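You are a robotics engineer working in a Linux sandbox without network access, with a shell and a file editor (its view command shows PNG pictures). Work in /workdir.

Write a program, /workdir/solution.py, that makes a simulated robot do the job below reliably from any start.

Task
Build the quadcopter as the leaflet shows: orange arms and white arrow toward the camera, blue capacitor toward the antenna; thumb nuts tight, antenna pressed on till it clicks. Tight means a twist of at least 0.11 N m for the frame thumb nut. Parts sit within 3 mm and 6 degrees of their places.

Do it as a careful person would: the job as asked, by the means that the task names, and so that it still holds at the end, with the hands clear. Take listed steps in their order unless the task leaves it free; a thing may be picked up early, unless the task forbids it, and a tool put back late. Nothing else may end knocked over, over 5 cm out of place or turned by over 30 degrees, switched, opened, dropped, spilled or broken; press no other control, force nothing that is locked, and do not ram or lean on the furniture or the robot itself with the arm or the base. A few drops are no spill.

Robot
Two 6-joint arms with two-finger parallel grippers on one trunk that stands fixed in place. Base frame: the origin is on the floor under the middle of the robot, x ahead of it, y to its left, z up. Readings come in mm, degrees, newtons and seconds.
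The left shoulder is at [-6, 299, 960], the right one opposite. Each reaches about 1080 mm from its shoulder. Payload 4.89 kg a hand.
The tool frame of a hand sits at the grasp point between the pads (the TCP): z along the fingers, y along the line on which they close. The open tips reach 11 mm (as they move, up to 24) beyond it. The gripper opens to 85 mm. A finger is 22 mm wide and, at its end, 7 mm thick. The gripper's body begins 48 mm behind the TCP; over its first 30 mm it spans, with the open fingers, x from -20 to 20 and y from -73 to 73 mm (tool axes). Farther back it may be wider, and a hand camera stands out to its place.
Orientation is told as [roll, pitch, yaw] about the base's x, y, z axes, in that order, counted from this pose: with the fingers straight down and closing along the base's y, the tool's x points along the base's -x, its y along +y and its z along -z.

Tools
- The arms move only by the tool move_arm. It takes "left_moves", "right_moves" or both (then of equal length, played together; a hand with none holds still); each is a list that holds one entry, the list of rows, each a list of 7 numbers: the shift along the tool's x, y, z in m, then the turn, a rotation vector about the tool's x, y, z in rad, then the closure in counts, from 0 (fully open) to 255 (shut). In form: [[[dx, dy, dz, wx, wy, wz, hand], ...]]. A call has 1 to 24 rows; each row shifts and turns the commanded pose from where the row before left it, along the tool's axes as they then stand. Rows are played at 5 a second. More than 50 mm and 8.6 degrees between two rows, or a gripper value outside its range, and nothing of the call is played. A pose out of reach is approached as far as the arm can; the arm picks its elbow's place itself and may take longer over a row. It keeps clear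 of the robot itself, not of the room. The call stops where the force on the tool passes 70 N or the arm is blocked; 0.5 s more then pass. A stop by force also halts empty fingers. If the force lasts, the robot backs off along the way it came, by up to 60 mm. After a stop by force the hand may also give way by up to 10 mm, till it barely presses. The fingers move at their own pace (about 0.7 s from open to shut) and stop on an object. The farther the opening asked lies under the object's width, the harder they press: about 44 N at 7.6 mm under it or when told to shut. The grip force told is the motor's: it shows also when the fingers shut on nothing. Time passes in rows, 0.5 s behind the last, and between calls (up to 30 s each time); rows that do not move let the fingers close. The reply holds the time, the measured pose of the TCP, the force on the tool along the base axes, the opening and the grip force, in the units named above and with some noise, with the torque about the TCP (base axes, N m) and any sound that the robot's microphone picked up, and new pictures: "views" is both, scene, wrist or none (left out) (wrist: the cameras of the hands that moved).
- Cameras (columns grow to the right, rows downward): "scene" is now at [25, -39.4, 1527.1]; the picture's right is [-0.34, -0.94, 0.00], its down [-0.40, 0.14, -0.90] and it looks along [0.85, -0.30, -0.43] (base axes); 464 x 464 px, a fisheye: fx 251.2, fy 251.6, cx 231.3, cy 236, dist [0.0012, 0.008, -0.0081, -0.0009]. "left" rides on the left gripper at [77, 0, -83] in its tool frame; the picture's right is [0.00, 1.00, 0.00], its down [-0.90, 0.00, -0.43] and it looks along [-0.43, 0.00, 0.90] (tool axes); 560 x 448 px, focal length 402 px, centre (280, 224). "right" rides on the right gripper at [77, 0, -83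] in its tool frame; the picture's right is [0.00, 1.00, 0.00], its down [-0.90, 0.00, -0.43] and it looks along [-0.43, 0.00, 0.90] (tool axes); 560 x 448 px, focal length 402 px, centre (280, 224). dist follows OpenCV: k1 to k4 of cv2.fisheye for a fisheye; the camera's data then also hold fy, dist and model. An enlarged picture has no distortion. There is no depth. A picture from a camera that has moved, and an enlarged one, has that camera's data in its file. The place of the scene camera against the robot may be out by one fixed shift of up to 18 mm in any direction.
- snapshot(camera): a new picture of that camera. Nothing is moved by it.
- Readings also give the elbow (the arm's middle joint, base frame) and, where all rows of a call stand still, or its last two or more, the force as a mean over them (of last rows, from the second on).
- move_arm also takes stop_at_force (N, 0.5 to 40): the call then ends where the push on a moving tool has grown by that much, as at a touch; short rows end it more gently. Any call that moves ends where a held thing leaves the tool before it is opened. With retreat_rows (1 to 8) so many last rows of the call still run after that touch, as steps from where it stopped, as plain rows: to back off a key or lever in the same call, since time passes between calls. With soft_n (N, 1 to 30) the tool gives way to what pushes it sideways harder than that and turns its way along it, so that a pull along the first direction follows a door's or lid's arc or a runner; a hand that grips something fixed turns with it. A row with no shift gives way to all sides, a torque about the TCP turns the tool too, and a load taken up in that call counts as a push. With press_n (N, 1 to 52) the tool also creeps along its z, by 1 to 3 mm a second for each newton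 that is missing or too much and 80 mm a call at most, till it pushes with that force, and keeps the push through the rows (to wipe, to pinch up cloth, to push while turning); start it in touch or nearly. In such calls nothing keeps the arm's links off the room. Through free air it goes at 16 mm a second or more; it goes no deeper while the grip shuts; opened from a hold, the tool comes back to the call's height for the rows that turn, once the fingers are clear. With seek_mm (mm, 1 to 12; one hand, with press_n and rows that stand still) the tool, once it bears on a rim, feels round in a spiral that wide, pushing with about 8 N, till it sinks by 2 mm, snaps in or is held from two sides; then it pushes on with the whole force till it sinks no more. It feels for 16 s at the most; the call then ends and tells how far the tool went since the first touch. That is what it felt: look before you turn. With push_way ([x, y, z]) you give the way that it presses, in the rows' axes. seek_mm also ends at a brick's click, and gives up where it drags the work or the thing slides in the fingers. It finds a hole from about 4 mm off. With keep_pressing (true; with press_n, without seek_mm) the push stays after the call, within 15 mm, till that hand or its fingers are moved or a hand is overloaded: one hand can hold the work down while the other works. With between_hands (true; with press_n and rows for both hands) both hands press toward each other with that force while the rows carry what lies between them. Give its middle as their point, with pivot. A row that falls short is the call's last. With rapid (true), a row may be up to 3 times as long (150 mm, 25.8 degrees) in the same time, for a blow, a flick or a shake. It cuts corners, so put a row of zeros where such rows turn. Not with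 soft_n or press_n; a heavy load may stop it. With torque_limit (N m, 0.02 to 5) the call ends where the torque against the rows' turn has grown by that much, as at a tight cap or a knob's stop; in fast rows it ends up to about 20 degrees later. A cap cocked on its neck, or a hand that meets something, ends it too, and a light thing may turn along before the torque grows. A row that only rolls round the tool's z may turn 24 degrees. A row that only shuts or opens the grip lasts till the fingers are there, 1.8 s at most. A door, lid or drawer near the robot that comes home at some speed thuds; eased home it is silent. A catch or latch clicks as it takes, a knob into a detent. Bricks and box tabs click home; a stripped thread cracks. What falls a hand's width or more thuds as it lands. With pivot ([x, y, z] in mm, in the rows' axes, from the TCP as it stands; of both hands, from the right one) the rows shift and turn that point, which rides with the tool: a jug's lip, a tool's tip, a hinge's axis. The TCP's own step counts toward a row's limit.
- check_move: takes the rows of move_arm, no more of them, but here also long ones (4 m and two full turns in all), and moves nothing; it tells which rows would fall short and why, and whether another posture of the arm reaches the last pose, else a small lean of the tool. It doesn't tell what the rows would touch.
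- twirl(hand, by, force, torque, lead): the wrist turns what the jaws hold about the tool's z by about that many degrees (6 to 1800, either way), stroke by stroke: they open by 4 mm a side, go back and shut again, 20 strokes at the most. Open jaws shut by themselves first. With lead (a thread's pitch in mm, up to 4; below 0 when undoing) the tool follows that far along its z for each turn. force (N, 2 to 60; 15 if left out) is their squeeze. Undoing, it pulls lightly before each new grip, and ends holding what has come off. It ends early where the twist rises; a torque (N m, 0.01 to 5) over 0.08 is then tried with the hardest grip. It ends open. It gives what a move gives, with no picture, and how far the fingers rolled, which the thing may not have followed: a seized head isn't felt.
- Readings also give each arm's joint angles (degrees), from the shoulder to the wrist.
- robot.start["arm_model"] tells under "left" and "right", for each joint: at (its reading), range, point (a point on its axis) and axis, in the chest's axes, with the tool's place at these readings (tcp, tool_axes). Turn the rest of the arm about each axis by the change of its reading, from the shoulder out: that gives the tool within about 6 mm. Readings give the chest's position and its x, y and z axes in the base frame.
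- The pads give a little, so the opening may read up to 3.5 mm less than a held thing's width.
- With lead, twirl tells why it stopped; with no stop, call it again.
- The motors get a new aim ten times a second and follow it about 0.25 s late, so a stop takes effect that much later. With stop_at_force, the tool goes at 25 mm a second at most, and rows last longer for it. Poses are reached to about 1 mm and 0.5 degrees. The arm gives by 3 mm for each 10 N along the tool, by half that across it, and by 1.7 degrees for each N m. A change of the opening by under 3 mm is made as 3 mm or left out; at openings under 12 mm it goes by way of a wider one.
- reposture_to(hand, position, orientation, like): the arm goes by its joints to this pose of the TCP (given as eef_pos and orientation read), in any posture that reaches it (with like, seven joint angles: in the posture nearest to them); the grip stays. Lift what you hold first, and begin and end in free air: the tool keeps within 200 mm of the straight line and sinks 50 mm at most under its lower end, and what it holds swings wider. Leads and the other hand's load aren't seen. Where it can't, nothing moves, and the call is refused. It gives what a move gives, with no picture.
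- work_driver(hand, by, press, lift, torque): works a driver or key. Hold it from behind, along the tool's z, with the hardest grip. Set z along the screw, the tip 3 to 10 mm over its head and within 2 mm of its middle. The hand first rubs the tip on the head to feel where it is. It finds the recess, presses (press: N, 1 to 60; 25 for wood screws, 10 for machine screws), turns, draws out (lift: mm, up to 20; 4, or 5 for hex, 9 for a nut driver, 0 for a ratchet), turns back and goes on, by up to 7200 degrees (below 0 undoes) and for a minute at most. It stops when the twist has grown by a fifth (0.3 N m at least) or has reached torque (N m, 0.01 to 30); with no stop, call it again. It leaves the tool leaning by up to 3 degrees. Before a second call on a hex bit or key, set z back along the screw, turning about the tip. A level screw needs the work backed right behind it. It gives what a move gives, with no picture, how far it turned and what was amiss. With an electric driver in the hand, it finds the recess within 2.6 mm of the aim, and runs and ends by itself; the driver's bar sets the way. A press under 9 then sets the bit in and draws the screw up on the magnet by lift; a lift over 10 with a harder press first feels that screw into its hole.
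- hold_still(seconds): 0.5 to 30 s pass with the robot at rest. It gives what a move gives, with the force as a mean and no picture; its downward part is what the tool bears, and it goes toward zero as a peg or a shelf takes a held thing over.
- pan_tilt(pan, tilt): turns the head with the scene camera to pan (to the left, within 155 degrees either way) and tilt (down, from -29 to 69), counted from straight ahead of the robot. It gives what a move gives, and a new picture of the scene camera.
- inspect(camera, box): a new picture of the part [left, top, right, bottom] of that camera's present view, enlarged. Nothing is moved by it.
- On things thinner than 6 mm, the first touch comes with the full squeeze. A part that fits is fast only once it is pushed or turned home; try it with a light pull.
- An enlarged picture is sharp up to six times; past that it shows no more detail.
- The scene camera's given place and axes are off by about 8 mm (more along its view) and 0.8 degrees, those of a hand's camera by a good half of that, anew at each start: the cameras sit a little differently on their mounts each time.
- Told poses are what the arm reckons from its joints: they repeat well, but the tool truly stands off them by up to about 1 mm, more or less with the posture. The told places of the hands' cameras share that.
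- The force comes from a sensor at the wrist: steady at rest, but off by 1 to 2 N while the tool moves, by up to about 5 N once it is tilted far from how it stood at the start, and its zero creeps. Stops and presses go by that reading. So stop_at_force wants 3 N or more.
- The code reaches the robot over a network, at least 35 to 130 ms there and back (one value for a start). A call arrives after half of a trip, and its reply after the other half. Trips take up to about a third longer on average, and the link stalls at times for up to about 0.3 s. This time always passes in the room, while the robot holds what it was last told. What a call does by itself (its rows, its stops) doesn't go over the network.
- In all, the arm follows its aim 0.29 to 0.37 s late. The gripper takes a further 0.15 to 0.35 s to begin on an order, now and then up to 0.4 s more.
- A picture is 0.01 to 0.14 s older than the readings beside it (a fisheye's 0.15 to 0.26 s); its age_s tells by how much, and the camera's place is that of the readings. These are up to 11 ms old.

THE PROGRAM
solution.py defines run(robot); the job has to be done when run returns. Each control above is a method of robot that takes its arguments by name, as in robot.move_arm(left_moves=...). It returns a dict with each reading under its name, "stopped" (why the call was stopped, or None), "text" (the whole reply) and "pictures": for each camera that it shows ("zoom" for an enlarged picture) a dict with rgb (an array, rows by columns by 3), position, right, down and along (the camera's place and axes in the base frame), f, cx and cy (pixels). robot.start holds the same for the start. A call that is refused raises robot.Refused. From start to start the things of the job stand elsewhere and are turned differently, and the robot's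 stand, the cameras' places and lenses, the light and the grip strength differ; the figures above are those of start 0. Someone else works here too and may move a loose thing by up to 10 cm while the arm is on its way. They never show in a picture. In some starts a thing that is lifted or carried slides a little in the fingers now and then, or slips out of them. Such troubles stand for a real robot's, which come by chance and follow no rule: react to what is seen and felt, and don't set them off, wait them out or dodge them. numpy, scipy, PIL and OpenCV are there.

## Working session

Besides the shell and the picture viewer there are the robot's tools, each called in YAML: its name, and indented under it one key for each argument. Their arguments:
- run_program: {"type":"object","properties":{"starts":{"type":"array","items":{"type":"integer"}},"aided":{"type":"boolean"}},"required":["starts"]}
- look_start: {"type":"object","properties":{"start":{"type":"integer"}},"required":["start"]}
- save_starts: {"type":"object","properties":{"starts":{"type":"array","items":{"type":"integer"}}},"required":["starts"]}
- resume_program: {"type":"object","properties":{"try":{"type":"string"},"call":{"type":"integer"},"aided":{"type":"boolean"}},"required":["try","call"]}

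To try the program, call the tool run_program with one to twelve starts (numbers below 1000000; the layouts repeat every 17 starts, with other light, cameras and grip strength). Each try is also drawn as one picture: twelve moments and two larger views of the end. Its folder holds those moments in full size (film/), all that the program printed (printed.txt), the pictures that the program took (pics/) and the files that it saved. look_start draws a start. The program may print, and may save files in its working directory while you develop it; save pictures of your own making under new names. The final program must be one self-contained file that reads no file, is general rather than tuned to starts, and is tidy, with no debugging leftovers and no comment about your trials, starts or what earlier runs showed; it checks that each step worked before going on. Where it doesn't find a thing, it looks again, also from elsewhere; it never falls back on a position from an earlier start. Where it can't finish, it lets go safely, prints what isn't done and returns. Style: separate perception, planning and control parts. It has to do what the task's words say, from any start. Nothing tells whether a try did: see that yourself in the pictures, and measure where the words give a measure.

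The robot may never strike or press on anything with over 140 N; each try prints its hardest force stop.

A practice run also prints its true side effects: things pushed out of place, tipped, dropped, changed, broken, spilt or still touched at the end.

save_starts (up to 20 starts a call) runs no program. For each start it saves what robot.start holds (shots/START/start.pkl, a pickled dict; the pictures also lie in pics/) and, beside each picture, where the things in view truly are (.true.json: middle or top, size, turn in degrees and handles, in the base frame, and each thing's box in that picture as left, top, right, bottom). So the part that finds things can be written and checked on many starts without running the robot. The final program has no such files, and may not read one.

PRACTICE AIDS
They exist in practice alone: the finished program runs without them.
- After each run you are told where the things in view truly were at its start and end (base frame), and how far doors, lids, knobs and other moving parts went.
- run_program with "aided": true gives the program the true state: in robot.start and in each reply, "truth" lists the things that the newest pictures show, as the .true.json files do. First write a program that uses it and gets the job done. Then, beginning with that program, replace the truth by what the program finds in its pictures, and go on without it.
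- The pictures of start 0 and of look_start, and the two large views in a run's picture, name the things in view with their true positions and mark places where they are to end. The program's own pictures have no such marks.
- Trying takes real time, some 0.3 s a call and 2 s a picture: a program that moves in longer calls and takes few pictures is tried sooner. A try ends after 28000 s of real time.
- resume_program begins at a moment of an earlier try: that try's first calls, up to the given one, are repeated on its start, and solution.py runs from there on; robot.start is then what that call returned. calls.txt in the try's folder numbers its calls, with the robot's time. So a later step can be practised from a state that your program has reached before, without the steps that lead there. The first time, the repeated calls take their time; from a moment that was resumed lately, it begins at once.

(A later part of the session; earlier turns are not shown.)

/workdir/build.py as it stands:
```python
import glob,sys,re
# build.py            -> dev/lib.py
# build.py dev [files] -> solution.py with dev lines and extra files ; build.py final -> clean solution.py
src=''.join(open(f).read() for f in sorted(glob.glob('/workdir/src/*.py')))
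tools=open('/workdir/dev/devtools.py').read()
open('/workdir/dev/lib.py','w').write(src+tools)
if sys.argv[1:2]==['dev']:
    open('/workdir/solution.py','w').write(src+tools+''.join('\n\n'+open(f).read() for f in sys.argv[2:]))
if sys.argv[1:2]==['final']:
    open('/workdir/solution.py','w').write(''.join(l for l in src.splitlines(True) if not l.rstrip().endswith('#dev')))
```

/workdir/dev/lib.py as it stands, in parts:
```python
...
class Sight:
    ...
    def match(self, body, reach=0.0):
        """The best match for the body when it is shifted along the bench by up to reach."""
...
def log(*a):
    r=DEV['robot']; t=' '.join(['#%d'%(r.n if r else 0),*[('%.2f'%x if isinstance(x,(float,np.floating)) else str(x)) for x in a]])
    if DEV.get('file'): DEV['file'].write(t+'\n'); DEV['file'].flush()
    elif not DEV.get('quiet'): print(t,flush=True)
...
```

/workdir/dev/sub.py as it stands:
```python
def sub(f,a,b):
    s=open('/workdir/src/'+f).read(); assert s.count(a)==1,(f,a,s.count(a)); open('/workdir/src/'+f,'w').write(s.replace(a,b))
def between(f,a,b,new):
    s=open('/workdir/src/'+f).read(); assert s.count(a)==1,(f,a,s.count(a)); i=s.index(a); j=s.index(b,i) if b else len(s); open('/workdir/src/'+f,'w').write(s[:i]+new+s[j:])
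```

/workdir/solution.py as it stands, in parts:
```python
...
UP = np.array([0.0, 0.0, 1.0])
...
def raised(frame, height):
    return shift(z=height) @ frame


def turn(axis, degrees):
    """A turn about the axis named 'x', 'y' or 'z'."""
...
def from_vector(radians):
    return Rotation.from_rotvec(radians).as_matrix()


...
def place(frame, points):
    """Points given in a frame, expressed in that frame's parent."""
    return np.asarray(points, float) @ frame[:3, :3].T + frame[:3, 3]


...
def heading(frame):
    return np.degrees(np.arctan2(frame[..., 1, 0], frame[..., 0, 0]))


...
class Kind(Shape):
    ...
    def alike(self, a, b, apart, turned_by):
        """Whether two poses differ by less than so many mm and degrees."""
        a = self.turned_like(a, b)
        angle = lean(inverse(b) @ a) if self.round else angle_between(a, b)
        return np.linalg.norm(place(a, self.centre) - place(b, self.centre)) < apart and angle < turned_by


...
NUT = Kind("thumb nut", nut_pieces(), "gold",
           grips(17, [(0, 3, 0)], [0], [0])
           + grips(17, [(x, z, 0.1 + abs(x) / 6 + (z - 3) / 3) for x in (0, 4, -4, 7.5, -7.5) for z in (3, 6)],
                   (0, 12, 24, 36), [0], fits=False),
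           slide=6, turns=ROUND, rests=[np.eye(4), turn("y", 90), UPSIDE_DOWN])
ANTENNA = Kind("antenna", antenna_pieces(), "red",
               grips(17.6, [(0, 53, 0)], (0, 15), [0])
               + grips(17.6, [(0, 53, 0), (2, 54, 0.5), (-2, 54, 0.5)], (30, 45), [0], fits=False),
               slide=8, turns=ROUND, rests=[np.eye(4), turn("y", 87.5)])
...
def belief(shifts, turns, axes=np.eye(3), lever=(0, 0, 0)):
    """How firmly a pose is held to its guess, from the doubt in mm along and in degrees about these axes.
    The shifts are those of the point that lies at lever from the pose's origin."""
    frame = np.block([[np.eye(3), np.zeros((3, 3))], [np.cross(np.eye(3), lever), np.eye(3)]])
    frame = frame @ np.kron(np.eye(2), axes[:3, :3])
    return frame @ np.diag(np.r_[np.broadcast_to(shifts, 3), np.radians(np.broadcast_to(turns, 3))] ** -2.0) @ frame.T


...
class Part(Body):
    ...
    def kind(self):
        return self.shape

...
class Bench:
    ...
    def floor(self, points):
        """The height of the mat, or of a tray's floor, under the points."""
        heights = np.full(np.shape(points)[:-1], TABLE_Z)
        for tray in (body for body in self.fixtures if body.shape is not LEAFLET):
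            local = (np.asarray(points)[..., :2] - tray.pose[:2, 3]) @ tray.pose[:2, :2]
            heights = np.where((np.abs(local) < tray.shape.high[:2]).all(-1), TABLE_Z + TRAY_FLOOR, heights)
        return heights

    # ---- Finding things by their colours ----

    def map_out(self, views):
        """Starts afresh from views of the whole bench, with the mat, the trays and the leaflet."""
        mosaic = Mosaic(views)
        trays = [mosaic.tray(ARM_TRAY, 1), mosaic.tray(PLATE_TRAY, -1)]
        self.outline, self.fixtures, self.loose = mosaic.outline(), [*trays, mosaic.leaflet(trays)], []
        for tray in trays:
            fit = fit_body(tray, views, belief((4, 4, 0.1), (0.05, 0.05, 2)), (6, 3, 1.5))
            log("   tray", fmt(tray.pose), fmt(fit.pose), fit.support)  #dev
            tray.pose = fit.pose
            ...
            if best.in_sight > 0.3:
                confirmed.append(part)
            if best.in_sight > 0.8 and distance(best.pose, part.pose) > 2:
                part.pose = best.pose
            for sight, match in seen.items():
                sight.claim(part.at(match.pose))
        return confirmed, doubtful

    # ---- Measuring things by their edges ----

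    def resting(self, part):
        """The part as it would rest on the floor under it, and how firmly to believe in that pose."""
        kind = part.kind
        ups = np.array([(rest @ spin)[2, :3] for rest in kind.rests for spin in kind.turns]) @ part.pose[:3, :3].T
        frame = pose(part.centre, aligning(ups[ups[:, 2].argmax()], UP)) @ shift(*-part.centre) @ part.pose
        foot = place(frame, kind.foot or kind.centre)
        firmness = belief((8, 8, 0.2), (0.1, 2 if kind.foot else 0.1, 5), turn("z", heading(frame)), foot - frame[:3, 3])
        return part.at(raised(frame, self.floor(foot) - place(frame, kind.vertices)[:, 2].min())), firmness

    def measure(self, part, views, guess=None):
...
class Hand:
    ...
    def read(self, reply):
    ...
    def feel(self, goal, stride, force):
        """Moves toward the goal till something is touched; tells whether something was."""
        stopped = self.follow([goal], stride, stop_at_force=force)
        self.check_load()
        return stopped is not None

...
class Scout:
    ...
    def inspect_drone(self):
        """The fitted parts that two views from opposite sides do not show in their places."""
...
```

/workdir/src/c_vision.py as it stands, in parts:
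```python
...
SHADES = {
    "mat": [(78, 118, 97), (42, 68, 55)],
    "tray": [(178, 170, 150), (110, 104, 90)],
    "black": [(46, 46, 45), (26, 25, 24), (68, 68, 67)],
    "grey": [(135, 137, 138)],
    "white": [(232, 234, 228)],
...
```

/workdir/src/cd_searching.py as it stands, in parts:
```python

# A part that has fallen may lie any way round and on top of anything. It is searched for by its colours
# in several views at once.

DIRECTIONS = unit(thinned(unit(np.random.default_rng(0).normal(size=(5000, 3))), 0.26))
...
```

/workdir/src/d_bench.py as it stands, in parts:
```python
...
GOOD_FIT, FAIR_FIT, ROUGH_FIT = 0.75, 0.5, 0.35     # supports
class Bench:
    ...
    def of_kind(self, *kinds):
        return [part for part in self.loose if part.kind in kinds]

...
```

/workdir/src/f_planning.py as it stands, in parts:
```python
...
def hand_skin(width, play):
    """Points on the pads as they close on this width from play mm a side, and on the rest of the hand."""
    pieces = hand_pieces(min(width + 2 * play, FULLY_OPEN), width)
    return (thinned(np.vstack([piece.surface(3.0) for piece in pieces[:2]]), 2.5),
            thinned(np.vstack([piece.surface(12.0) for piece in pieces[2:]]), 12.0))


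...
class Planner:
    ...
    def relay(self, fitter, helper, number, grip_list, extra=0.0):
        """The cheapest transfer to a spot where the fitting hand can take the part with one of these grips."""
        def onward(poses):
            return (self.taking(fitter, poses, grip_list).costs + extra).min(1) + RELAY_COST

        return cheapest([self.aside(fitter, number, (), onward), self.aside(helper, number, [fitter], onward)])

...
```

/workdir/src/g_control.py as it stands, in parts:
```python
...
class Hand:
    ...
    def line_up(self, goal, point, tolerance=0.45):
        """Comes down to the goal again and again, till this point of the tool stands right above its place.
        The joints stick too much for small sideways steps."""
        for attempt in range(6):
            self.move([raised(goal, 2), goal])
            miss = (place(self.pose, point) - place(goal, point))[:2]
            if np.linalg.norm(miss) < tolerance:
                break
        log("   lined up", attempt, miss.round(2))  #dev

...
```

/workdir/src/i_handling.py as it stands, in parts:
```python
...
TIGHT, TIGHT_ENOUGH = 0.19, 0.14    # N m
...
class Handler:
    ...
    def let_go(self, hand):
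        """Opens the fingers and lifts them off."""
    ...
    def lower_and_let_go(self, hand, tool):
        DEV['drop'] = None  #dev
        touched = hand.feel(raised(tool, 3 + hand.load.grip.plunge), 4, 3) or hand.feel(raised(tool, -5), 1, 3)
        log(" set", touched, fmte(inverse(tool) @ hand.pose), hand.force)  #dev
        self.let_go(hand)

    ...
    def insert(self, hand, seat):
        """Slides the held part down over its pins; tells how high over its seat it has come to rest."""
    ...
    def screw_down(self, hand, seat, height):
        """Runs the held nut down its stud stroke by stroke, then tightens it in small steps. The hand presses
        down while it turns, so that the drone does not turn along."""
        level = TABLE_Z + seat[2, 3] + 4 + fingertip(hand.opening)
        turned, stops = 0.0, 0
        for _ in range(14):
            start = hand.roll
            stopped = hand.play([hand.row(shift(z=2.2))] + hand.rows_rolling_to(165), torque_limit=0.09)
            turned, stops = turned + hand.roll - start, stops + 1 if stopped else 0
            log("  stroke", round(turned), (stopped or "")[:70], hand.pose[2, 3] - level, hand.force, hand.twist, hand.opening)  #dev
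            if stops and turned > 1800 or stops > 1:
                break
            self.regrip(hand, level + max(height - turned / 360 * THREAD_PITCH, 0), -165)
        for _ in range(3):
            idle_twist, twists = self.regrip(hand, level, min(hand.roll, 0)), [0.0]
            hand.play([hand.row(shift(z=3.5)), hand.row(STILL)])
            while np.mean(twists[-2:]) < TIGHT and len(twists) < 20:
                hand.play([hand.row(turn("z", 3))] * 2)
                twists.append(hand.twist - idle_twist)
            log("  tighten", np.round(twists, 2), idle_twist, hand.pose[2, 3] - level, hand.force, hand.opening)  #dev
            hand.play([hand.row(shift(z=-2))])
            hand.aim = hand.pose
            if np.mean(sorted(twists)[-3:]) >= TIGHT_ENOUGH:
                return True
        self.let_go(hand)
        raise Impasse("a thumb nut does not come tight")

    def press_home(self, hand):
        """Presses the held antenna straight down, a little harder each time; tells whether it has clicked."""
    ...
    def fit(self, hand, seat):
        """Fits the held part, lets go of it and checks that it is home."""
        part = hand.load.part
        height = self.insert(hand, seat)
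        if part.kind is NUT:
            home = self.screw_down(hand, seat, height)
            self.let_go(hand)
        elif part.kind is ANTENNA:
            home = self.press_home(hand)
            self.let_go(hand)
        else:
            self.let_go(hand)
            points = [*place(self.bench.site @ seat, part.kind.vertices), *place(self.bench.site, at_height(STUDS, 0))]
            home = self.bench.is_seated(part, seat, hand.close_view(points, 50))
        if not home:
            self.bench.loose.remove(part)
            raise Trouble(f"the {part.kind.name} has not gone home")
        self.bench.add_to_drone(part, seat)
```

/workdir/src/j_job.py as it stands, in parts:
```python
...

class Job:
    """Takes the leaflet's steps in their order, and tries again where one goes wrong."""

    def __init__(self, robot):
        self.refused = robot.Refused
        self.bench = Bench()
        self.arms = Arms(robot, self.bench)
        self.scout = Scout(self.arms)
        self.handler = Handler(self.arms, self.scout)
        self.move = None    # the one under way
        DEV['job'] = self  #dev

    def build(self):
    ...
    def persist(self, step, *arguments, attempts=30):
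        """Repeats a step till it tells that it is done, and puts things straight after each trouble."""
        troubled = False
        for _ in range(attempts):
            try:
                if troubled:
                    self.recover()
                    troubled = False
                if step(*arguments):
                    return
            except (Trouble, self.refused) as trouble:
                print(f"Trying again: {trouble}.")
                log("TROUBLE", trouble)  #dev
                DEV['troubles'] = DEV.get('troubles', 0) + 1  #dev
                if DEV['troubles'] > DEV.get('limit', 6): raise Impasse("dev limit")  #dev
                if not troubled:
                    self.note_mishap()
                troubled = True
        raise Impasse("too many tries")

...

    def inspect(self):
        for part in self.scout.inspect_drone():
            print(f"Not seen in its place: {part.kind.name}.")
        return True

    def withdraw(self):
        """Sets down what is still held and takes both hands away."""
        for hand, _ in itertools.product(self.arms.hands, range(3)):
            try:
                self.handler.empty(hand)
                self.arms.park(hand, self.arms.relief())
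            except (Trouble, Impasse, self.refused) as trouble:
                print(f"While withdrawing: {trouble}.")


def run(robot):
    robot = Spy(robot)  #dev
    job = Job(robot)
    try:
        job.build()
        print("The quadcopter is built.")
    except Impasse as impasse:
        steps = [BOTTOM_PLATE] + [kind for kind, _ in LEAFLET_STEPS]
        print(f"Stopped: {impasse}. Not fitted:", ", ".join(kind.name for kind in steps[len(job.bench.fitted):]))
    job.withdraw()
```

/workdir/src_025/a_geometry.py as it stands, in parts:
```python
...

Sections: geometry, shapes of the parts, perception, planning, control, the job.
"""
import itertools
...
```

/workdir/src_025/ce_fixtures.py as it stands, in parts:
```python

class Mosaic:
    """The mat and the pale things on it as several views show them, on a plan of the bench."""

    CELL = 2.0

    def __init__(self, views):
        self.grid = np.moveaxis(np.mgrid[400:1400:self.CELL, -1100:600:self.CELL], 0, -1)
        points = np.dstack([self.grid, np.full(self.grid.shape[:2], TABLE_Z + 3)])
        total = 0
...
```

```bash
cd /workdir && cat src/b_shapes.py src/cc_finding.py
```

```text
# ======================================================================================================
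# Shapes: every thing is a set of convex, coloured pieces
# ======================================================================================================

TABLE_Z = 740.0
TRAY_FLOOR = 4.0
CORNERS = [(1, 1), (1, -1), (-1, -1), (-1, 1)]
STUDS = [(32.0 * a, 21.0 * b) for a, b in CORNERS]
STACK_PINS = [(15.25 * a, 15.25 * b) for a, b in CORNERS]
CAMERA_PINS = [(62.0, 11.5), (62.0, -11.5)]
SOCKET = (-82.0, 0.0)
MOTOR = (105.0, 0.0)
STUD_TOP = 55.0
PEG_SPACING = 15.0


class Piece:
    """A convex solid of one colour. Holes are convex outlines that run through it along z."""

    def __init__(self, vertices, colour, holes=(), traced=True):
        self.vertices = np.asarray(vertices, float)
        self.colour = colour
        self.holes = [np.asarray(hole, float) for hole in holes]
        self.traced = traced and colour != "metal"
        hull = ConvexHull(self.vertices)
        self.triangles = self.vertices[hull.simplices]
        self.planes = np.unique(hull.equations.round(5), axis=0)
        self.hole_planes = [ConvexHull(hole).equations for hole in self.holes]
        self.low, self.high = self.vertices.min(0), self.vertices.max(0)
        self.centre = (self.low + self.high) / 2
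        self.radius = np.linalg.norm(self.vertices - self.centre, axis=1).max()

    def moved(self, frame, traced=True):
        """The piece at another pose, which has to be upright if the piece has holes."""
        holes = [place(frame, at_height(hole, 0))[:, :2] for hole in self.holes]
        return Piece(place(frame, self.vertices), self.colour, holes, self.traced and traced)

    def entry(self, origin, rays):
        """How far along each unit ray the piece is met; infinite where it is missed."""
        result = np.full(len(rays), np.inf)
        offset = self.centre - origin
        near = np.flatnonzero((rays @ offset) ** 2 >= offset @ offset - self.radius ** 2)
        if not len(near):
            return result
        rays = rays[near]
        slope = rays @ self.planes[:, :3].T
        slope[np.abs(slope) < 1e-9] = 1e-9
        reach = -(self.planes[:, :3] @ origin + self.planes[:, 3]) / slope
        enters = np.where(slope < 0, reach, -np.inf).max(1)
        hit = (enters < np.where(slope > 0, reach, np.inf).min(1)) & (enters > 0)
        for planes in self.hole_planes:
            through = hit.copy()
            for z in (self.low[2], self.high[2]):
                spot = origin[:2] + rays[:, :2] * ((z - origin[2]) / (rays[:, 2:] + 1e-12))
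                through &= (spot @ planes[:, :2].T + planes[:, 2]).max(1) < 0
            hit &= ~through
        result[near[hit]] = enters[hit]
        return result

    def surface(self, spacing):
        """Points spread over the piece's faces."""
        points = [self.vertices]
        for a, b, c in self.triangles:
            steps = int(max(np.linalg.norm(b - a), np.linalg.norm(c - a), np.linalg.norm(c - b)) / spacing) + 1
            u, v = np.mgrid[:steps + 1, :steps + 1].reshape(2, -1) / steps
            inside = u + v <= 1 + 1e-9
            points.append(a + u[inside, None] * (b - a) + v[inside, None] * (c - a))
        return thinned(np.vstack(points), spacing * 0.7)


def thinned(points, spacing):
    cells = (points / spacing).round().astype(np.int64) @ (1, 1 << 20, 1 << 40)
    return points[np.unique(cells, return_index=True)[1]]


def circle(diameter, at=(0, 0), sides=20, start=0.0):
    angles = np.radians(start + np.arange(sides) * 360 / sides)
    return np.asarray(at) + diameter / 2 * np.c_[np.cos(angles), np.sin(angles)]


def rectangle(x0, x1, y0, y1):
    return np.array([(x0, y0), (x1, y0), (x1, y1), (x0, y1)], float)


def mirrored(upper_half):
    """A counter-clockwise outline from its corners with y > 0, listed from front to back."""
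    upper_half = np.asarray(upper_half, float)
    return np.vstack([upper_half, upper_half[::-1] * (1, -1)])


def rounded(outline, cut):
    """The outline with each corner bent round, from that far before it to that far behind it."""
    points = []
    cuts = np.broadcast_to(cut, len(outline))
    for before, corner, after, size in zip(np.roll(outline, 1, 0), outline, np.roll(outline, -1, 0), cuts):
        a, b = corner + size * unit(before - corner), corner + size * unit(after - corner)
        points += [(1 - t) ** 2 * a + 2 * t * (1 - t) * corner + t ** 2 * b for t in (0, 1 / 3, 2 / 3, 1)]
    return np.array(points)


def at_height(outline, z):
    return np.c_[outline, np.full(len(outline), float(z))]


def slab(outline, z0, z1, colour, holes=(), traced=True):
    return Piece(np.vstack([at_height(outline, z0), at_height(outline, z1)]), colour, holes, traced)


def box(x0, x1, y0, y1, z0, z1, colour, traced=True):
    return slab(rectangle(x0, x1, min(y0, y1), max(y0, y1)), z0, z1, colour, traced=traced)


def turned(profile, colour, at=(0, 0), traced=True):
    """A round piece from its (diameter, height) pairs."""
    return Piece(np.vstack([at_height(circle(d, at), z) for d, z in profile]), colour, traced=traced)


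def bore(diameter, z, at=(0, 0)):
    """The dark mouth of a deep hole in a face at height z."""
    return turned([(diameter, z - 0.02), (diameter, z + 0.02)], "bore", at)


def arrow(tail, neck, tip, shaft, head, z, colour):
    return [box(tail, neck, -shaft / 2, shaft / 2, z, z + 0.15, colour),
            slab(np.array([(neck, -head / 2), (tip, 0), (neck, head / 2)]), z, z + 0.15, colour)]


def bottom_plate_pieces():
    outline = rounded(mirrored([(78, 17.95), (40, 28.9), (-40, 28.9), (-92.9, 9.95)]), 6.9)
    windows = [rounded(rectangle(-8.1, 8.1, -9.1, 9.1), 4.2), rounded(rectangle(-68.1, -49.9, -5.1, 5.1), 4.2)]
    pieces = [slab(outline, 8.8, 10.8, "black", windows)] + arrow(49, 56, 63.1, 3.4, 9.9, 11.1, "orange")
    for x, y in STUDS:
        peg = (x - np.sign(x) * PEG_SPACING / 2 ** 0.5, y - np.sign(y) * PEG_SPACING / 2 ** 0.5)
        pieces += [turned([(14, 0), (14, 8.8)], "black", (x, y), traced=False),
                   turned([(4, 11), (4, 43.2)], "metal", (x, y)),
                   turned([(4.06, 43.2), (4.06, STUD_TOP - 1.2), (1.9, STUD_TOP)], "steel", (x, y)),
                   turned([(4, 11), (4, 14.3), (2, 15.6)], "metal", peg)]
    pieces += [turned([(3.6, 11), (3.6, 21.5), (1.6, 23)], "metal", at) for at in CAMERA_PINS]
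    return pieces + [turned([(14, 0), (14, 8.8)], "black", (-80, 0), traced=False),
                     slab(circle(11, SOCKET, 6, 30), 11.1, 14.8, "gold"),
                     turned([(6, 14.8), (6, 21.8), (4.6, 22.8)], "gold", SOCKET)]


def motor_arm_pieces(colour):
    root = rounded(mirrored([(34.1, 5.45), (10, 6.35), (-20.35, 6.35)]), [0.1, 5, 4.4, 4.4, 5, 0.1])
    sleeve = [at_height(rectangle(34.1, 61.9, -6.15, 6.15), z) for z in (0.25, 6.95)]
    return [slab(root, 0.25, 4.75, "black", [circle(4.55), circle(4.55, (-PEG_SPACING, 0))]),
            box(20, 34.1, -3.3, 3.3, 4.75, 7, "black"),
            Piece(np.vstack(sleeve + [at_height(rectangle(34.7, 61.3, -5.55, 5.55), 7.7)]), colour),
            slab(rectangle(61.9, 80.9, -5.65, 5.65), 0.25, 4.75, "black"), box(61.9, 92, -3.3, 3.3, 4.75, 7, "black"),
            slab(np.vstack([[(80.9, 5.65), (80.9, -5.65)], circle(28.7, MOTOR)]), 0.25, 4.75, "black"),
            turned([(18, -11), (27.5, -1), (27.5, 0.25)], colour, MOTOR, traced=False),
            turned([(27.8, 4.75), (27.8, 20.4), (26, 21.1)], "black", MOTOR),
            turned([(25, 21.1), (24, 21.6)], "metal", MOTOR), turned([(5, 21.6), (5, 38)], "metal", MOTOR)]


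def clamp_plate_pieces():
    holes = [circle(4.45, at) for at in STUDS] + [circle(16.2)]
    pieces = [slab(rounded(rectangle(-40.9, 40.9, -28.9, 28.9), 8.8), 0.2, 2.3, "black", holes)]
    for at in STACK_PINS:
        pieces += [slab(circle(5.9, at, 6), 2.5, 5.5, "steel"),
                   turned([(3, 5.5), (3, 22.5), (1.4, 24)], "metal", at)]
    return pieces


def grommets(colour):
    pieces = []
    for at in STACK_PINS:
        pieces += [turned([(6.5, 0), (7.25, 1.2), (7.25, 3.2)], colour, at, traced=False),
                   turned([(7.25, 4.9), (7.25, 6.9), (6.5, 8)], colour, at), bore(3.8, 8, at)]
    return pieces


def speed_controller_pieces():
    can = turned([(8.7, 0), (9.7, 0.6), (9.7, 14.7), (8.7, 15.3)], "blue")
    return grommets("purple") + [
        slab(rounded(rectangle(-20.9, 20.9, -20.9, 20.9), 3.8), 3.3, 4.9, "green"),
        box(-10.4, 10.4, -16.9, 16.9, 4.9, 7.9, "red"), box(-11, 11, -17, 17, 0.2, 3.3, "black", traced=False),
        box(-11.5, 11.5, 17.5, 20.9, 4.9, 5, "metal"), box(-11.5, 11.5, -20.9, -17.5, 4.9, 5, "metal"),
        box(-23, -19, -2.5, 2.5, 4.9, 6, "metal"), can.moved(shift(-38.2, 0, 5.1) @ turn("y", 90))]


def flight_controller_pieces():
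    return grommets("yellow") + arrow(2, 10, 18, 3.9, 11.2, 4.95, "white") + [
        slab(rounded(rectangle(-19.45, 19.45, -19.45, 19.45), 4), 3.3, 4.95, "blue"),
        box(-10, 0, -5, 5, 4.95, 6, "black"), box(-17, -11.8, -8.2, 8.2, 4.95, 5.5, "metal"),
        box(-6, 6, 14, 18.9, 4.95, 7.85, "white"), box(-4.4, 4.4, -19.3, -12.3, 4.95, 8, "metal"),
        box(-11, 11, -15, 15, 0.2, 3.3, "black", traced=False)]


def nose_camera_pieces():
    lens = turned([(13.5, -1), (16, 4), (16, 8.6), (12, 11.3)], "black")
    pieces = [box(-9.9, 7.6, -16, 16, 0, 4.8, "crimson"), box(-8.9, 4.8, -9.4, 9.4, 4.8, 24.6, "black"),
              lens.moved(shift(6, 0, 16.3) @ turn("y", 75))]
    for side in (1, -1):
        pieces += [slab(rounded(rectangle(-10, 6.9, *sorted((9.4 * side, 16 * side))), 1.2), 4.8, 24, "crimson"),
                   bore(4.3, 24, (0, 11.6 * side))]
    return pieces


def standoff_pieces():
    return [turned([(10.2, 0), (11, 0.5), (11, 27.5), (10.2, 28)], "red")]


def top_plate_pieces():
    outline = rounded(mirrored([(67.9, 16.9), (40, 28.9), (-40, 28.9), (-67.9, 16.9)]), 6.8)
    holes = [circle(4.45, at) for at in STUDS]
    holes += [rounded(rectangle(-10.9, 10.9, y - 1.6, y + 1.6), 1.2) for y in (22.5, -22.5)]
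    holes += [rounded(rectangle(x - 4.55, x + 4.55, -8.05, 8.05), 3.2) for x in (56.4, -56.4)]
    return [slab(outline, 0.2, 2.3, "black", holes), box(-45.8, 45.8, -9.9, 9.9, 2.5, 3.75, "grey")]


def nut_pieces():
    return [turned([(13, 0), (13, 2.8)], "gold"), turned([(17.9, 2.8), (17.9, 11.9)], "gold"),
            bore(4.15, 11.9), bore(4.15, 0)]


def antenna_pieces():
    return [turned([(12.5, 0), (12.5, 10.7)], "gold"), turned([(12, 10.7), (12, 18), (6, 20)], "black"),
            turned([(5.1, 20), (5.1, 53)], "black"),
            turned([(6.3, 53), (17.7, 57.4), (17.7, 69.9), (14.6, 72)], "red")]


def tray_pieces(length, ribs, pegs=()):
    """A tray whose x axis points away from the robot, with its label at the near side."""
    a, b, rim = 112, length / 2, 10.5
    pieces = [slab(rounded(rectangle(-a, a, -b, b), 8), 0, TRAY_FLOOR, "tray"),
              box(-104, -94, -46, 46, TRAY_FLOOR, TRAY_FLOOR + 0.2, "metal")]
    pieces += [box(4 - a, a - 4, side * (b - 3.5), side * b, TRAY_FLOOR, rim, "tray") for side in (1, -1)]
    pieces += [box(x, x + 3.5, 4 - b, b - 4, TRAY_FLOOR, rim, "tray") for x in (-a, a - 3.5)]
    pieces += [box(x - p, x + p, y - q, y + q, TRAY_FLOOR, top, "tray") for x, y, p, q, top in ribs]
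    return pieces + [turned([(4, TRAY_FLOOR), (4, 16)], "tray", at) for at in pegs]


def leaflet_pieces():
    """The standing leaflet, with its origin in the middle of its lower front edge."""
    return [Piece([(x, y, z) for y in (210, -210) for x, z in ((0, 0), (120, 265), (193, 0))], "white")]


FINGER_WIDTH = 22.0
FULLY_OPEN = 85.2


def fingertip(opening):
    """How far the fingers' ends lie beyond the TCP."""
    return float(np.interp(opening, [0, 11, 18.5, 32.5, 45, 58.5, 72.5, 85.2],
                           [24.3, 24.6, 24.5, 23.6, 21.9, 19.6, 15.7, 11.1]))


def hand_pieces(opening, closing_to=None):
    """The gripper in its tool frame: two pads, their links, and the housings of the drive and the camera.
    With closing_to, the pads fill the room that they sweep."""
    half, edge = opening / 2, FINGER_WIDTH / 2
    closing_to = opening if closing_to is None else closing_to
    pads, links = [], []
    for side in (1, -1):
        def level(x, inner, outer, z):
            return [(a * x, side * y, z) for a in (1, -1) for y in (inner, outer)]
        tip, root = fingertip(closing_to), fingertip(opening) - 37
        pads.append(Piece(level(edge, closing_to / 2, half + 7, tip) + level(edge, closing_to / 2, half + 14, root),
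                          "hand"))
        links.append(Piece(level(14, half + 2, half + 17, root) + level(20, half + 2, half + 31, root - 22)
                           + level(20, 5, half / 2 + 52, -78), "hand"))
    return pads + links + [box(-38, 38, -44, 44, -150, -62, "hand"), box(38, 105, -28, 28, -125, -62, "hand"),
                           turned([(125, -300), (125, -140)], "hand")]


COLOURS = [*SHADES, "metal", "bore"]
BLANK, UNTOLD = 255, COLOURS.index("green")     # in a sketch: nothing, and what cannot be told from the mat
REDDISH = ("red", "crimson", "orange")
PASSES_FOR = dict.fromkeys(REDDISH, REDDISH) | {"tray": ("tray", "white")}      # in the shade, or in glare


def colour_chances(rgb):
    """For each colour and pixel, the chance that the pixel shows that colour."""
    tones = tone(rgb) / np.float32((0.17, 0.11, 0.13))
    weights = []
    for shades in SHADES.values():
        gaps = [((tones - centre) ** 2).sum(-1) for centre in tone(shades) / np.float32((0.17, 0.11, 0.13))]
        weights.append((1 + np.min(gaps, 0) / 4) ** -4)
    own = dict(zip(SHADES, weights / (np.sum(weights, 0) + 1e-3)))
    chances = {name: sum(own[n] for n in next((group for group in ALIKE if name in group), [name])) for name in own}
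    chances["red"], chances["crimson"] = own["red"] + own["crimson"] / 2, own["crimson"] + own["red"] / 2
    return chances | dict.fromkeys(("metal", "bore"), 1 - chances["mat"] - chances["tray"])


def evenly_exposed(rgb):
    """The picture, brightened or darkened till the mat and the trays have their usual shades."""
    sample = rgb[::6, ::6]
    chances = colour_chances(sample)
    ratios = np.concatenate([sample[chances[name] > 0.8][:, 1] / SHADES[name][0][1] for name in ("mat", "tray")])
    return rgb / np.float32(np.percentile(ratios, 60)) if len(ratios) > 200 else rgb


def colour_gains(pictures):
    """The factors that take a camera's colour cast out, from the green of the mat in its pictures."""
    rgb = np.vstack([picture[::4, ::4].reshape(-1, 3) for picture in pictures]).astype(float)
    green = (rgb[:, 1] > 1.15 * rgb[:, 0]) & (rgb[:, 1] > rgb[:, 2]) & (rgb[:, 1] > 50)
    if green.sum() < 200:
        raise Trouble("the bench's mat is not in sight")
    gains = SHADES["mat"][0] / np.median(rgb[green], 0)
    return gains / gains[1]


@dataclass
class Match:
    """How well a body explains a view, in shares of the body's area."""
    pose: np.ndarray
    area: float = 0.0       # in square mm
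    in_sight: float = 0.0
    agreement: float = 0.0  # what has the body's colours
    bare: float = 0.0       # what shows the bare bench instead
    gain: float = 0.0       # the agreement that no known part accounts for, less what is bare
    key: float = 0.0        # the agreement within the pieces of its key colour

    @property
    def merit(self):
        return self.gain * self.area ** 0.75

    @property
    def present(self):
        return self.agreement - self.bare > 0.35 * self.in_sight

    @property
    def convincing(self):
        return self.in_sight > 0.5 and self.agreement - self.bare > 0.25 and self.gain > 0.15 and self.key > 0.3


class Sight:
    """A view sorted into colours at about a pixel per mm, and how much of it the known things explain."""

    def __init__(self, view, outline=None):
        self.view = view
        middle = view.on_plane(view.size / 2, TABLE_Z)
        self.scale = float(np.clip(np.linalg.norm(middle - view.pose[:3, 3]) / view.focal / 0.7, 0.1, 1))
        rgb = cv2.resize(view.rgb, None, fx=self.scale, fy=self.scale, interpolation=cv2.INTER_AREA)
        self.chances = colour_chances(evenly_exposed(rgb))
        self.clear = cv2.resize(np.float32(~view.hand_mask(3)), rgb.shape[1::-1], interpolation=cv2.INTER_NEAREST)
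        if outline is not None:
            pixels = np.stack(np.meshgrid(*map(np.arange, rgb.shape[1::-1])), -1)
            self.clear *= inset(outline, view.on_plane(self.to_view(pixels), TABLE_Z)) > 1
        self.bare = self.chances["mat"] + self.chances["tray"]
        self.open = self.clear.copy()      # what no known part explains
        self.found_patches = {}

    def to_view(self, pixels):
        return (pixels + 0.5) / self.scale - 0.5

    def project(self, points):
        return (self.view.project(points) + 0.5) * self.scale - 0.5

    def pixels_per_mm(self, point):
        return self.scale * self.view.focal / np.linalg.norm(point - self.view.pose[:3, 3], axis=-1)

    def sketch(self, body):
        """The body's colours as the view should show them, and the pixel of that picture's top left corner."""
        world = body.vertices()
        pixels = np.clip(self.project(world), -300, np.array(self.clear.shape[::-1]) + 300)
        corner = np.floor(pixels.min(0)).astype(int)
        canvas = np.full((np.ceil(pixels.max(0)).astype(int) - corner + 1)[::-1], BLANK, np.uint8)
        points = np.int32((pixels - corner) * 8)
        starts = np.cumsum([0] + [len(piece.vertices) for piece in body.pieces])
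        for k in np.argsort(np.maximum.reduceat(world[:, 2], starts[:-1]), kind="stable"):
            piece = body.pieces[k]
            rim = cv2.convexHull(points[starts[k]:starts[k + 1]])
            cv2.fillConvexPoly(canvas, rim, COLOURS.index(piece.colour), shift=3)
            for hole in piece.holes:
                if np.ptp(hole, axis=0).min() > 8:
                    rim = self.project(place(body.pose, at_height(hole, piece.high[2])))
                    cv2.fillConvexPoly(canvas, np.int32((rim - corner) * 8), BLANK, shift=3)
        return canvas, corner

    def claim(self, body):
        """Counts the body as known."""
        self.found_patches = {}
        canvas, corner = self.sketch(body)
        canvas = cut_out(canvas, -corner, self.clear.shape, BLANK)
        for number in np.unique(canvas[canvas != BLANK]):
            area = cv2.dilate(np.uint8(canvas == number), np.ones((3, 3), np.uint8)) > 0
            colours = PASSES_FOR.get(COLOURS[number], [COLOURS[number]])
            self.open[area] *= np.clip(1 - 1.5 * sum(self.chances[colour][area] for colour in colours), 0, 1)

    def blank_out(self, body):
        canvas, corner = self.sketch(body)
        area = np.uint8(cut_out(canvas, -corner, self.clear.shape, BLANK) != BLANK)
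        self.clear *= cv2.dilate(area, np.ones((7, 7), np.uint8)) == 0
        self.open *= self.clear

    def match(self, body, reach=0.0):
        """The best match for the body when it is shifted along the bench by up to reach."""
        canvas, corner = self.sketch(body)
        span = int(reach * self.pixels_per_mm(body.centre))
        corner, size = corner - span, np.add(canvas.shape, 2 * span)
        clear, unexplained, bare = (cut_out(image, corner, size) for image in (self.clear, self.open, self.bare))
        stencils = {COLOURS[n]: np.float32(canvas == n) for n in np.unique(canvas) if n not in (BLANK, UNTOLD)}
        if not stencils:
            return Match(body.pose)
        chances = {name: cut_out(self.chances[name], corner, size) for name in stencils}
        gains = sum(cv2.matchTemplate(chances[name] * unexplained - bare * clear, stencil, cv2.TM_CCORR)
                    for name, stencil in stencils.items())
        row, column = np.unravel_index(np.argmax(gains), gains.shape)
        window = np.s_[row:row + canvas.shape[0], column:column + canvas.shape[1]]
        whole = sum(stencils.values())
        area, seen = whole.sum(), clear[window] * whole
        shares = {name: (chances[name][window] * stencil * seen).sum() for name, stencil in stencils.items()}
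        key = getattr(body.shape, "key_colour", None)
        pixel = self.to_view(self.project(body.centre) + (column - span, row - span))
        moved = shift(*(self.view.on_plane(pixel, body.centre[2]) - body.centre)) @ body.pose
        return Match(moved, area / self.pixels_per_mm(body.centre) ** 2, seen.sum() / area, sum(shares.values()) / area,
                     (bare[window] * seen).sum() / area, gains[row, column] / area,
                     shares[key] / stencils[key].sum() if key in shares else 0.0)

    def best_match(self, shape, poses, reach, step):
        """The best match near any of the poses, whose headings lie that step apart."""
        matches = sorted((self.match(Body(shape, frame), reach) for frame in poses), key=lambda match: -match.merit)[:4]
        while step > 2:
            step /= 2
            matches = [max(match, *(self.match(Body(shape, spun(match.pose, shape.centre, angle)), 3)
                                    for angle in (step, -step)), key=lambda match: match.merit) for match in matches]
        return max(matches, key=lambda match: match.merit)

    def patches(self, kind):
        """The pixels in the middles of the unexplained patches that have the kind's key colour."""
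        colour = kind.key_colour
        if colour not in self.found_patches:
            mask = np.uint8(self.chances[colour] * self.open > 0.5)
            if colour == "black":
                mask = cv2.morphologyEx(mask, cv2.MORPH_OPEN, np.ones((5, 5), np.uint8))
            _, _, stats, middles = cv2.connectedComponentsWithStats(mask)
            middles = self.to_view(middles[1:])
            areas = stats[1:, cv2.CC_STAT_AREA] / self.pixels_per_mm(self.view.on_plane(middles, TABLE_Z)) ** 2
            self.found_patches[colour] = middles, areas
        middles, areas = self.found_patches[colour]
        return [tuple(middle) for middle in middles[areas > 15 + 0.05 * np.prod((kind.key.high - kind.key.low)[:2])]]


def cut_out(image, corner, size, fill=0):
    """The part of the image with this top left corner (column, row) and size (rows, columns)."""
    result = np.full(size, fill, image.dtype)
    low, high = np.maximum(corner[::-1], 0), np.minimum(corner[::-1] + size, image.shape)
    if (high > low).all():
        (top, left), (bottom, right) = low - corner[::-1], high - corner[::-1]
        result[top:bottom, left:right] = image[low[0]:high[0], low[1]:high[1]]
    return result


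def inset(outline, points):
    """How far the points lie inside an outline, given as lines that have it on their negative side."""
    return -(np.asarray(points)[..., :2] @ outline[:, :2].T + outline[:, 2]).max(-1)
```

```bash
cd /workdir && grep -E "drone tracked|is not where it was" runs/0[12]*/log.txt | cut -c1-150; cat > dev/t46.py <<'E'
import glob,re,numpy as np
for f in sorted(glob.glob('/workdir/runs/01[89]*/log.txt')+glob.glob('/workdir/runs/0[2-9]*/log.txt')):
    last=None; out=[]; n=0
    for l in open(f):
        m=re.match(r'#(\d+) plan (.*?) (right|left).*?\((-?[\d.]+) (-?[\d.]+) ',l)
        if m:
            p=np.array([float(m[4]),float(m[5])]); n+=1
            if last and last[0]==m[2] and np.linalg.norm(p-last[1])>8: out.append('%s#%s(plan %d) %.0f'%(m[2],m[1],n,np.linalg.norm(p-last[1])))
            last=(m[2],p)
        if ' held ' in l: last=None
    print(f[14:26],out)
E
python3 dev/t46.py
```

```text
runs/022_start4/log.txt:#469 TROUBLE the drone is not where it was
runs/022_start4/log.txt:#498 TROUBLE the drone is not where it was
runs/022_start4/log.txt:#527 TROUBLE the drone is not where it was
runs/022_start4/log.txt:#560 TROUBLE the drone is not where it was
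runs/022_start4/log.txt:#590 TROUBLE the drone is not where it was
runs/022_start4/log.txt:#620 TROUBLE the drone is not where it was
runs/022_start4/log.txt:#649 TROUBLE the drone is not where it was
runs/022_start4/log.txt:#678 TROUBLE the drone is not where it was
runs/022_start7/log.txt:#231 TROUBLE the drone is not where it was
runs/022_start7/log.txt:#259 TROUBLE the drone is not where it was
runs/022_start7/log.txt:#287 TROUBLE the drone is not where it was
runs/022_start7/log.txt:#315 TROUBLE the drone is not where it was
runs/022_start7/log.txt:#343 TROUBLE the drone is not where it was
runs/022_start7/log.txt:#372 TROUBLE the drone is not where it was
runs/022_start7/log.txt:#400 TROUBLE the drone is not where it was
runs/022_start7/log.txt:#428 TROUBLE the drone is not where it was
runs/025_start11/log.txt:#339    drone tracked (839.51 -180.31 739.92 y-89.68 l0.03) (836.95 -181.81 739.92 y-89.68 l0.03) Match(pose=array([[ 5.67104
runs/027_start13/log.txt:#113    drone tracked (790.46 -298.71 739.94 y90.24 l0.00) (788.95 -303.58 739.94 y90.24 l0.00) Match(pose=array([[-4.2734177
runs/028_start13/log.txt:#135 TROUBLE the drone is not where it was
runs/028_start13/log.txt:#148    drone tracked (791.11 -302.23 740.15 y87.75 l0.03) (793.02 -270.59 740.15 y66.50 l0.03) Match(pose=array([[ 3.9875551
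018_start1/l []
018_start6/l []
018_start7/l []
018_start9/l []
019_start2/l ['orange motor arm#83(plan 3) 123']
019_start3/l []
019_start4/l []
019_start5/l []
020_start2/l []
021_start2/l []
022_start0/l ['orange motor arm#82(plan 3) 194', 'teal motor arm#168(plan 7) 49']
022_start1/l ['teal motor arm#201(plan 8) 31']
022_start4/l []
022_start7/l []
023_start0/l []
023_start1/l []
023_start4/l []
023_start7/l ['thumb nut#606(plan 22) 51']
024_start19/ []
024_start20/ []
024_start22/ []
024_start23/ []
025_start10/ []
025_start11/ []
025_start8/l []
025_start9/l []
026_start0/l []
027_start12/ ['top plate#419(plan 17) 10', 'top plate#433(plan 18) 21', 'top plate#447(plan 19) 28', 'top plate#461(plan 20) 16', 'flight controller#557(plan 25) 17']
027_start13/ []
027_start14/ []
027_start15/ ['standoff#421(plan 14) 24', 'standoff#440(plan 15) 33']
028_start12/ ['thumb nut#829(plan 35) 54']
028_start13/ ['orange motor arm#94(plan 3) 101', 'standoff#702(plan 29) 26', 'standoff#715(plan 31) 24', 'standoff#735(plan 34) 26', 'standoff#749(plan 36) 26']
028_start14/ ['top plate#662(plan 24) 9', 'thumb nut#762(plan 27) 52']
028_start16/ []
```

```bash
cd /workdir && python3 - <<'E'
import sys; sys.path.insert(0,'/workdir/dev')
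from sub import *
sub('a_geometry.py','''Sections: geometry, shapes of the parts, perception, planning, control, the job.
''','''Geometry, shapes, the kit: models of the parts, with their grips and their places in the leaflet's steps.
Perception: finds the parts by their colours and measures them by their edges, in the hand cameras' pictures.
Planning: chooses the next move from how things now lie, and a clear way for the hand.
Control: moves the hands, and picks up, sets down and fits the parts by sight and by feel.
The job: takes the steps in their order, checks each, and looks and tries again where one goes wrong.
''')
sub('cc_finding.py','''COLOURS = [*SHADES''','''# ---- Finding things by their colours ----

COLOURS = [*SHADES''')
sub('cd_searching.py','''# A part that has fallen may lie any way round and on top of anything. It is searched for by its colours
# in several views at once.
''','''# ---- Searching for a part that has fallen: it may lie any way round and on top of anything ----
''')
sub('ce_fixtures.py','''class Mosaic:''','''# ---- Keeping track of the bench ----

class Mosaic:''')
sub('c_vision.py','''@dataclass
class Contour:''','''# ---- Measuring things by their edges ----

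@dataclass
class Contour:''')
sub('i_handling.py','''            if np.mean(sorted(twists)[-3:]) >= TIGHT_ENOUGH:
                return True
''','''            if np.mean(sorted(twists)[-3:]) >= TIGHT_ENOUGH:
                return
''')
sub('i_handling.py','''        if part.kind is NUT:
            home = self.screw_down(hand, seat, height)
            self.let_go(hand)
        elif part.kind is ANTENNA:
            home = self.press_home(hand)
            self.let_go(hand)
        else:
            self.let_go(hand)
            points''','''        if part.kind is NUT:
            self.screw_down(hand, seat, height)
        home = part.kind is not ANTENNA or self.press_home(hand)
        self.let_go(hand)
        if part.kind not in (NUT, ANTENNA):
            points''')
sub('j_job.py','''        self.refused = robot.Refused
''','''        self.setbacks = (Trouble, robot.Refused, *MISREADINGS)
''')
sub('j_job.py','''except (Trouble, self.refused) as trouble:''','''except self.setbacks as trouble:''')
sub('j_job.py','''                log("TROUBLE", trouble)  #dev
''','''                log("TROUBLE", trouble, __import__('traceback').format_exc() if isinstance(trouble, MISREADINGS) else '')  #dev
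''')
sub('j_job.py','''except (Trouble, Impasse, self.refused) as trouble:''','''except (Impasse, *self.setbacks) as trouble:''')
sub('j_job.py','''class Job:''','''MISREADINGS = (ValueError, IndexError, cv2.error)   # what a picture that makes no sense does to the sums


class Job:''')
between('j_job.py','''    def inspect(self):''','''    def withdraw''','''    def inspect(self):
        unseen = [part.kind.name for part in self.scout.inspect_drone()]
        print(f"Fitted, but not seen in place: {', '.join(unseen)}." if unseen else "The quadcopter is built.")
        return True

''')
sub('j_job.py','''        job.build()
        print("The quadcopter is built.")
''','''        job.build()
''')
E
python3 build.py final; wc solution.py; awk 'length>120{print FILENAME": "FNR": "length": "$0}' solution.py; grep -n -E "DEV|log\(|show\(|dump\(|fmt" solution.py; python3 - <<'E'
import ast,re
s=open('/workdir/solution.py').read(); t=ast.parse(s); names=set()
for n in ast.walk(t):
    if isinstance(n,(ast.FunctionDef,ast.ClassDef)): names.add(n.name)
    if isinstance(n,ast.Name) and isinstance(n.ctx,ast.Store): names.add(n.id)
    if isinstance(n,ast.Attribute) and isinstance(n.ctx,ast.Store): names.add(n.attr)
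    if isinstance(n,ast.alias): names.add(n.asname or n.name)
    if isinstance(n,ast.arg): names.add(n.arg)
print([n for n in names if len(re.findall(r'\b%s\b'%n,s))<2])
for f in ast.walk(t):
    if isinstance(f,ast.FunctionDef):
        st={n.id for n in ast.walk(f) if isinstance(n,ast.Name) and isinstance(n.ctx,ast.Store)}|{a.arg for a in f.args.args}; ld={n.id for n in ast.walk(f) if isinstance(n,ast.Name) and isinstance(n.ctx,ast.Load)}
        if st-ld-{'_','self'}: print(f.name,st-ld-{'_','self'})
E
```

```text
  2740  16346 139203 solution.py
solution.py: 1169: 122:     frames[:, :3, :3] = from_vector(rng.uniform(0, 2 * np.pi, (count, 1)) * UP) @ rng.choice(kind.rests, count)[:, :3, :3]
solution.py: 1474: 121:         firmness = belief((8, 8, 0.2), (0.1, 2 if kind.foot else 0.1, 5), turn("z", heading(frame)), foot - frame[:3, 3])
solution.py: 1532: 122:         taken = [other.pose for other in self.of_kind(kind)] + [self.site @ p.seat for p in self.fitted if p.kind is kind]
solution.py: 1533: 122:         if fit.support > FAIR_FIT and fit.length > kind.radius and not any(kind.alike(fit.pose, p, 8, 30) for p in taken):
solution.py: 1934: 122:                 shared = sorted((grip for grip in self.kind.all_grips if grip in shared), key=lambda grip: grip.cost)[:12]
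solution.py: 2212: 121:         return np.vstack([*hand_skin(self.load.grip.width, 0), place(self.load.in_hand, self.load.part.kind.rough_skin)])
651:    return np.log(np.asarray(rgb, np.float32) + 12) @ COLOUR_AXES.T.astype(np.float32)
[]
line_up {'attempt'}
lower_and_let_go {'touched'}
```

```bash
cd /workdir && python3 - <<'E'
import sys; sys.path.insert(0,'/workdir/dev')
from sub import *
sub('cd_searching.py','''    frames[:, :3, :3] = from_vector(rng.uniform(0, 2 * np.pi, (count, 1)) * UP) @ rng.choice(kind.rests, count)[:, :3, :3]
''','''    spins = from_vector(rng.uniform(0, 2 * np.pi, (count, 1)) * UP)
    frames[:, :3, :3] = spins @ rng.choice(kind.rests, count)[:, :3, :3]
''')
sub('d_bench.py','''        firmness = belief((8, 8, 0.2), (0.1, 2 if kind.foot else 0.1, 5), turn("z", heading(frame)), foot - frame[:3, 3])
''','''        rocking = 2 if kind.foot else 0.1
        firmness = belief((8, 8, 0.2), (0.1, rocking, 5), turn("z", heading(frame)), foot - frame[:3, 3])
''')
sub('d_bench.py','''        taken = [other.pose for other in self.of_kind(kind)] + [self.site @ p.seat for p in self.fitted if p.kind is kind]
''','''        taken = [other.pose for other in self.of_kind(kind)]
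        taken += [self.site @ other.seat for other in self.fitted if other.kind is kind]
        clear = fit.support > FAIR_FIT and fit.length > kind.radius
''')
sub('d_bench.py','''        if fit.support > FAIR_FIT and fit.length > kind.radius and not any(kind.alike(fit.pose, p, 8, 30) for p in taken):
''','''        if clear and not any(kind.alike(fit.pose, other, 8, 30) for other in taken):
''')
sub('f_planning.py','''                shared = sorted((grip for grip in self.kind.all_grips if grip in shared), key=lambda grip: grip.cost)[:12]
                found.append(shared and self.relay(fitter, helper, number, shared))
''','''                shared = sorted((grip for grip in self.kind.all_grips if grip in shared), key=lambda grip: grip.cost)
                found.append(shared and self.relay(fitter, helper, number, shared[:12]))
''')
sub('g_control.py','''        return np.vstack([*hand_skin(self.load.grip.width, 0), place(self.load.in_hand, self.load.part.kind.rough_skin)])
''','''        held = place(self.load.in_hand, self.load.part.kind.rough_skin)
        return np.vstack([*hand_skin(self.load.grip.width, 0), held])
''')
sub('g_control.py','for attempt in range(6):','for _ in range(6):')
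sub('g_control.py','log("   lined up", attempt,','log("   lined up", _,')
sub('i_handling.py','''        touched = hand.feel(raised(tool, 3 + hand.load.grip.plunge), 4, 3) or hand.feel(raised(tool, -5), 1, 3)
        log(" set", touched, ''','''        if not hand.feel(raised(tool, 3 + hand.load.grip.plunge), 4, 3):
            hand.feel(raised(tool, -5), 1, 3)
        log(" set", ''')
E
python3 build.py final; awk 'length>120' solution.py; python3 -c "import solution"; cp -r src src_028; python3 build.py dev; python3 -c "import solution"
```

```text
(no output)
```

```bash
cd /workdir && echo "DEV['limit']=12" > dev/nolimit.py && python3 build.py dev dev/nolimit.py && du -sh runs && df -h /workdir | tail -1
```

```text
4.3G	runs
/dev/vda        252G  5.9G   76G   8% /
```

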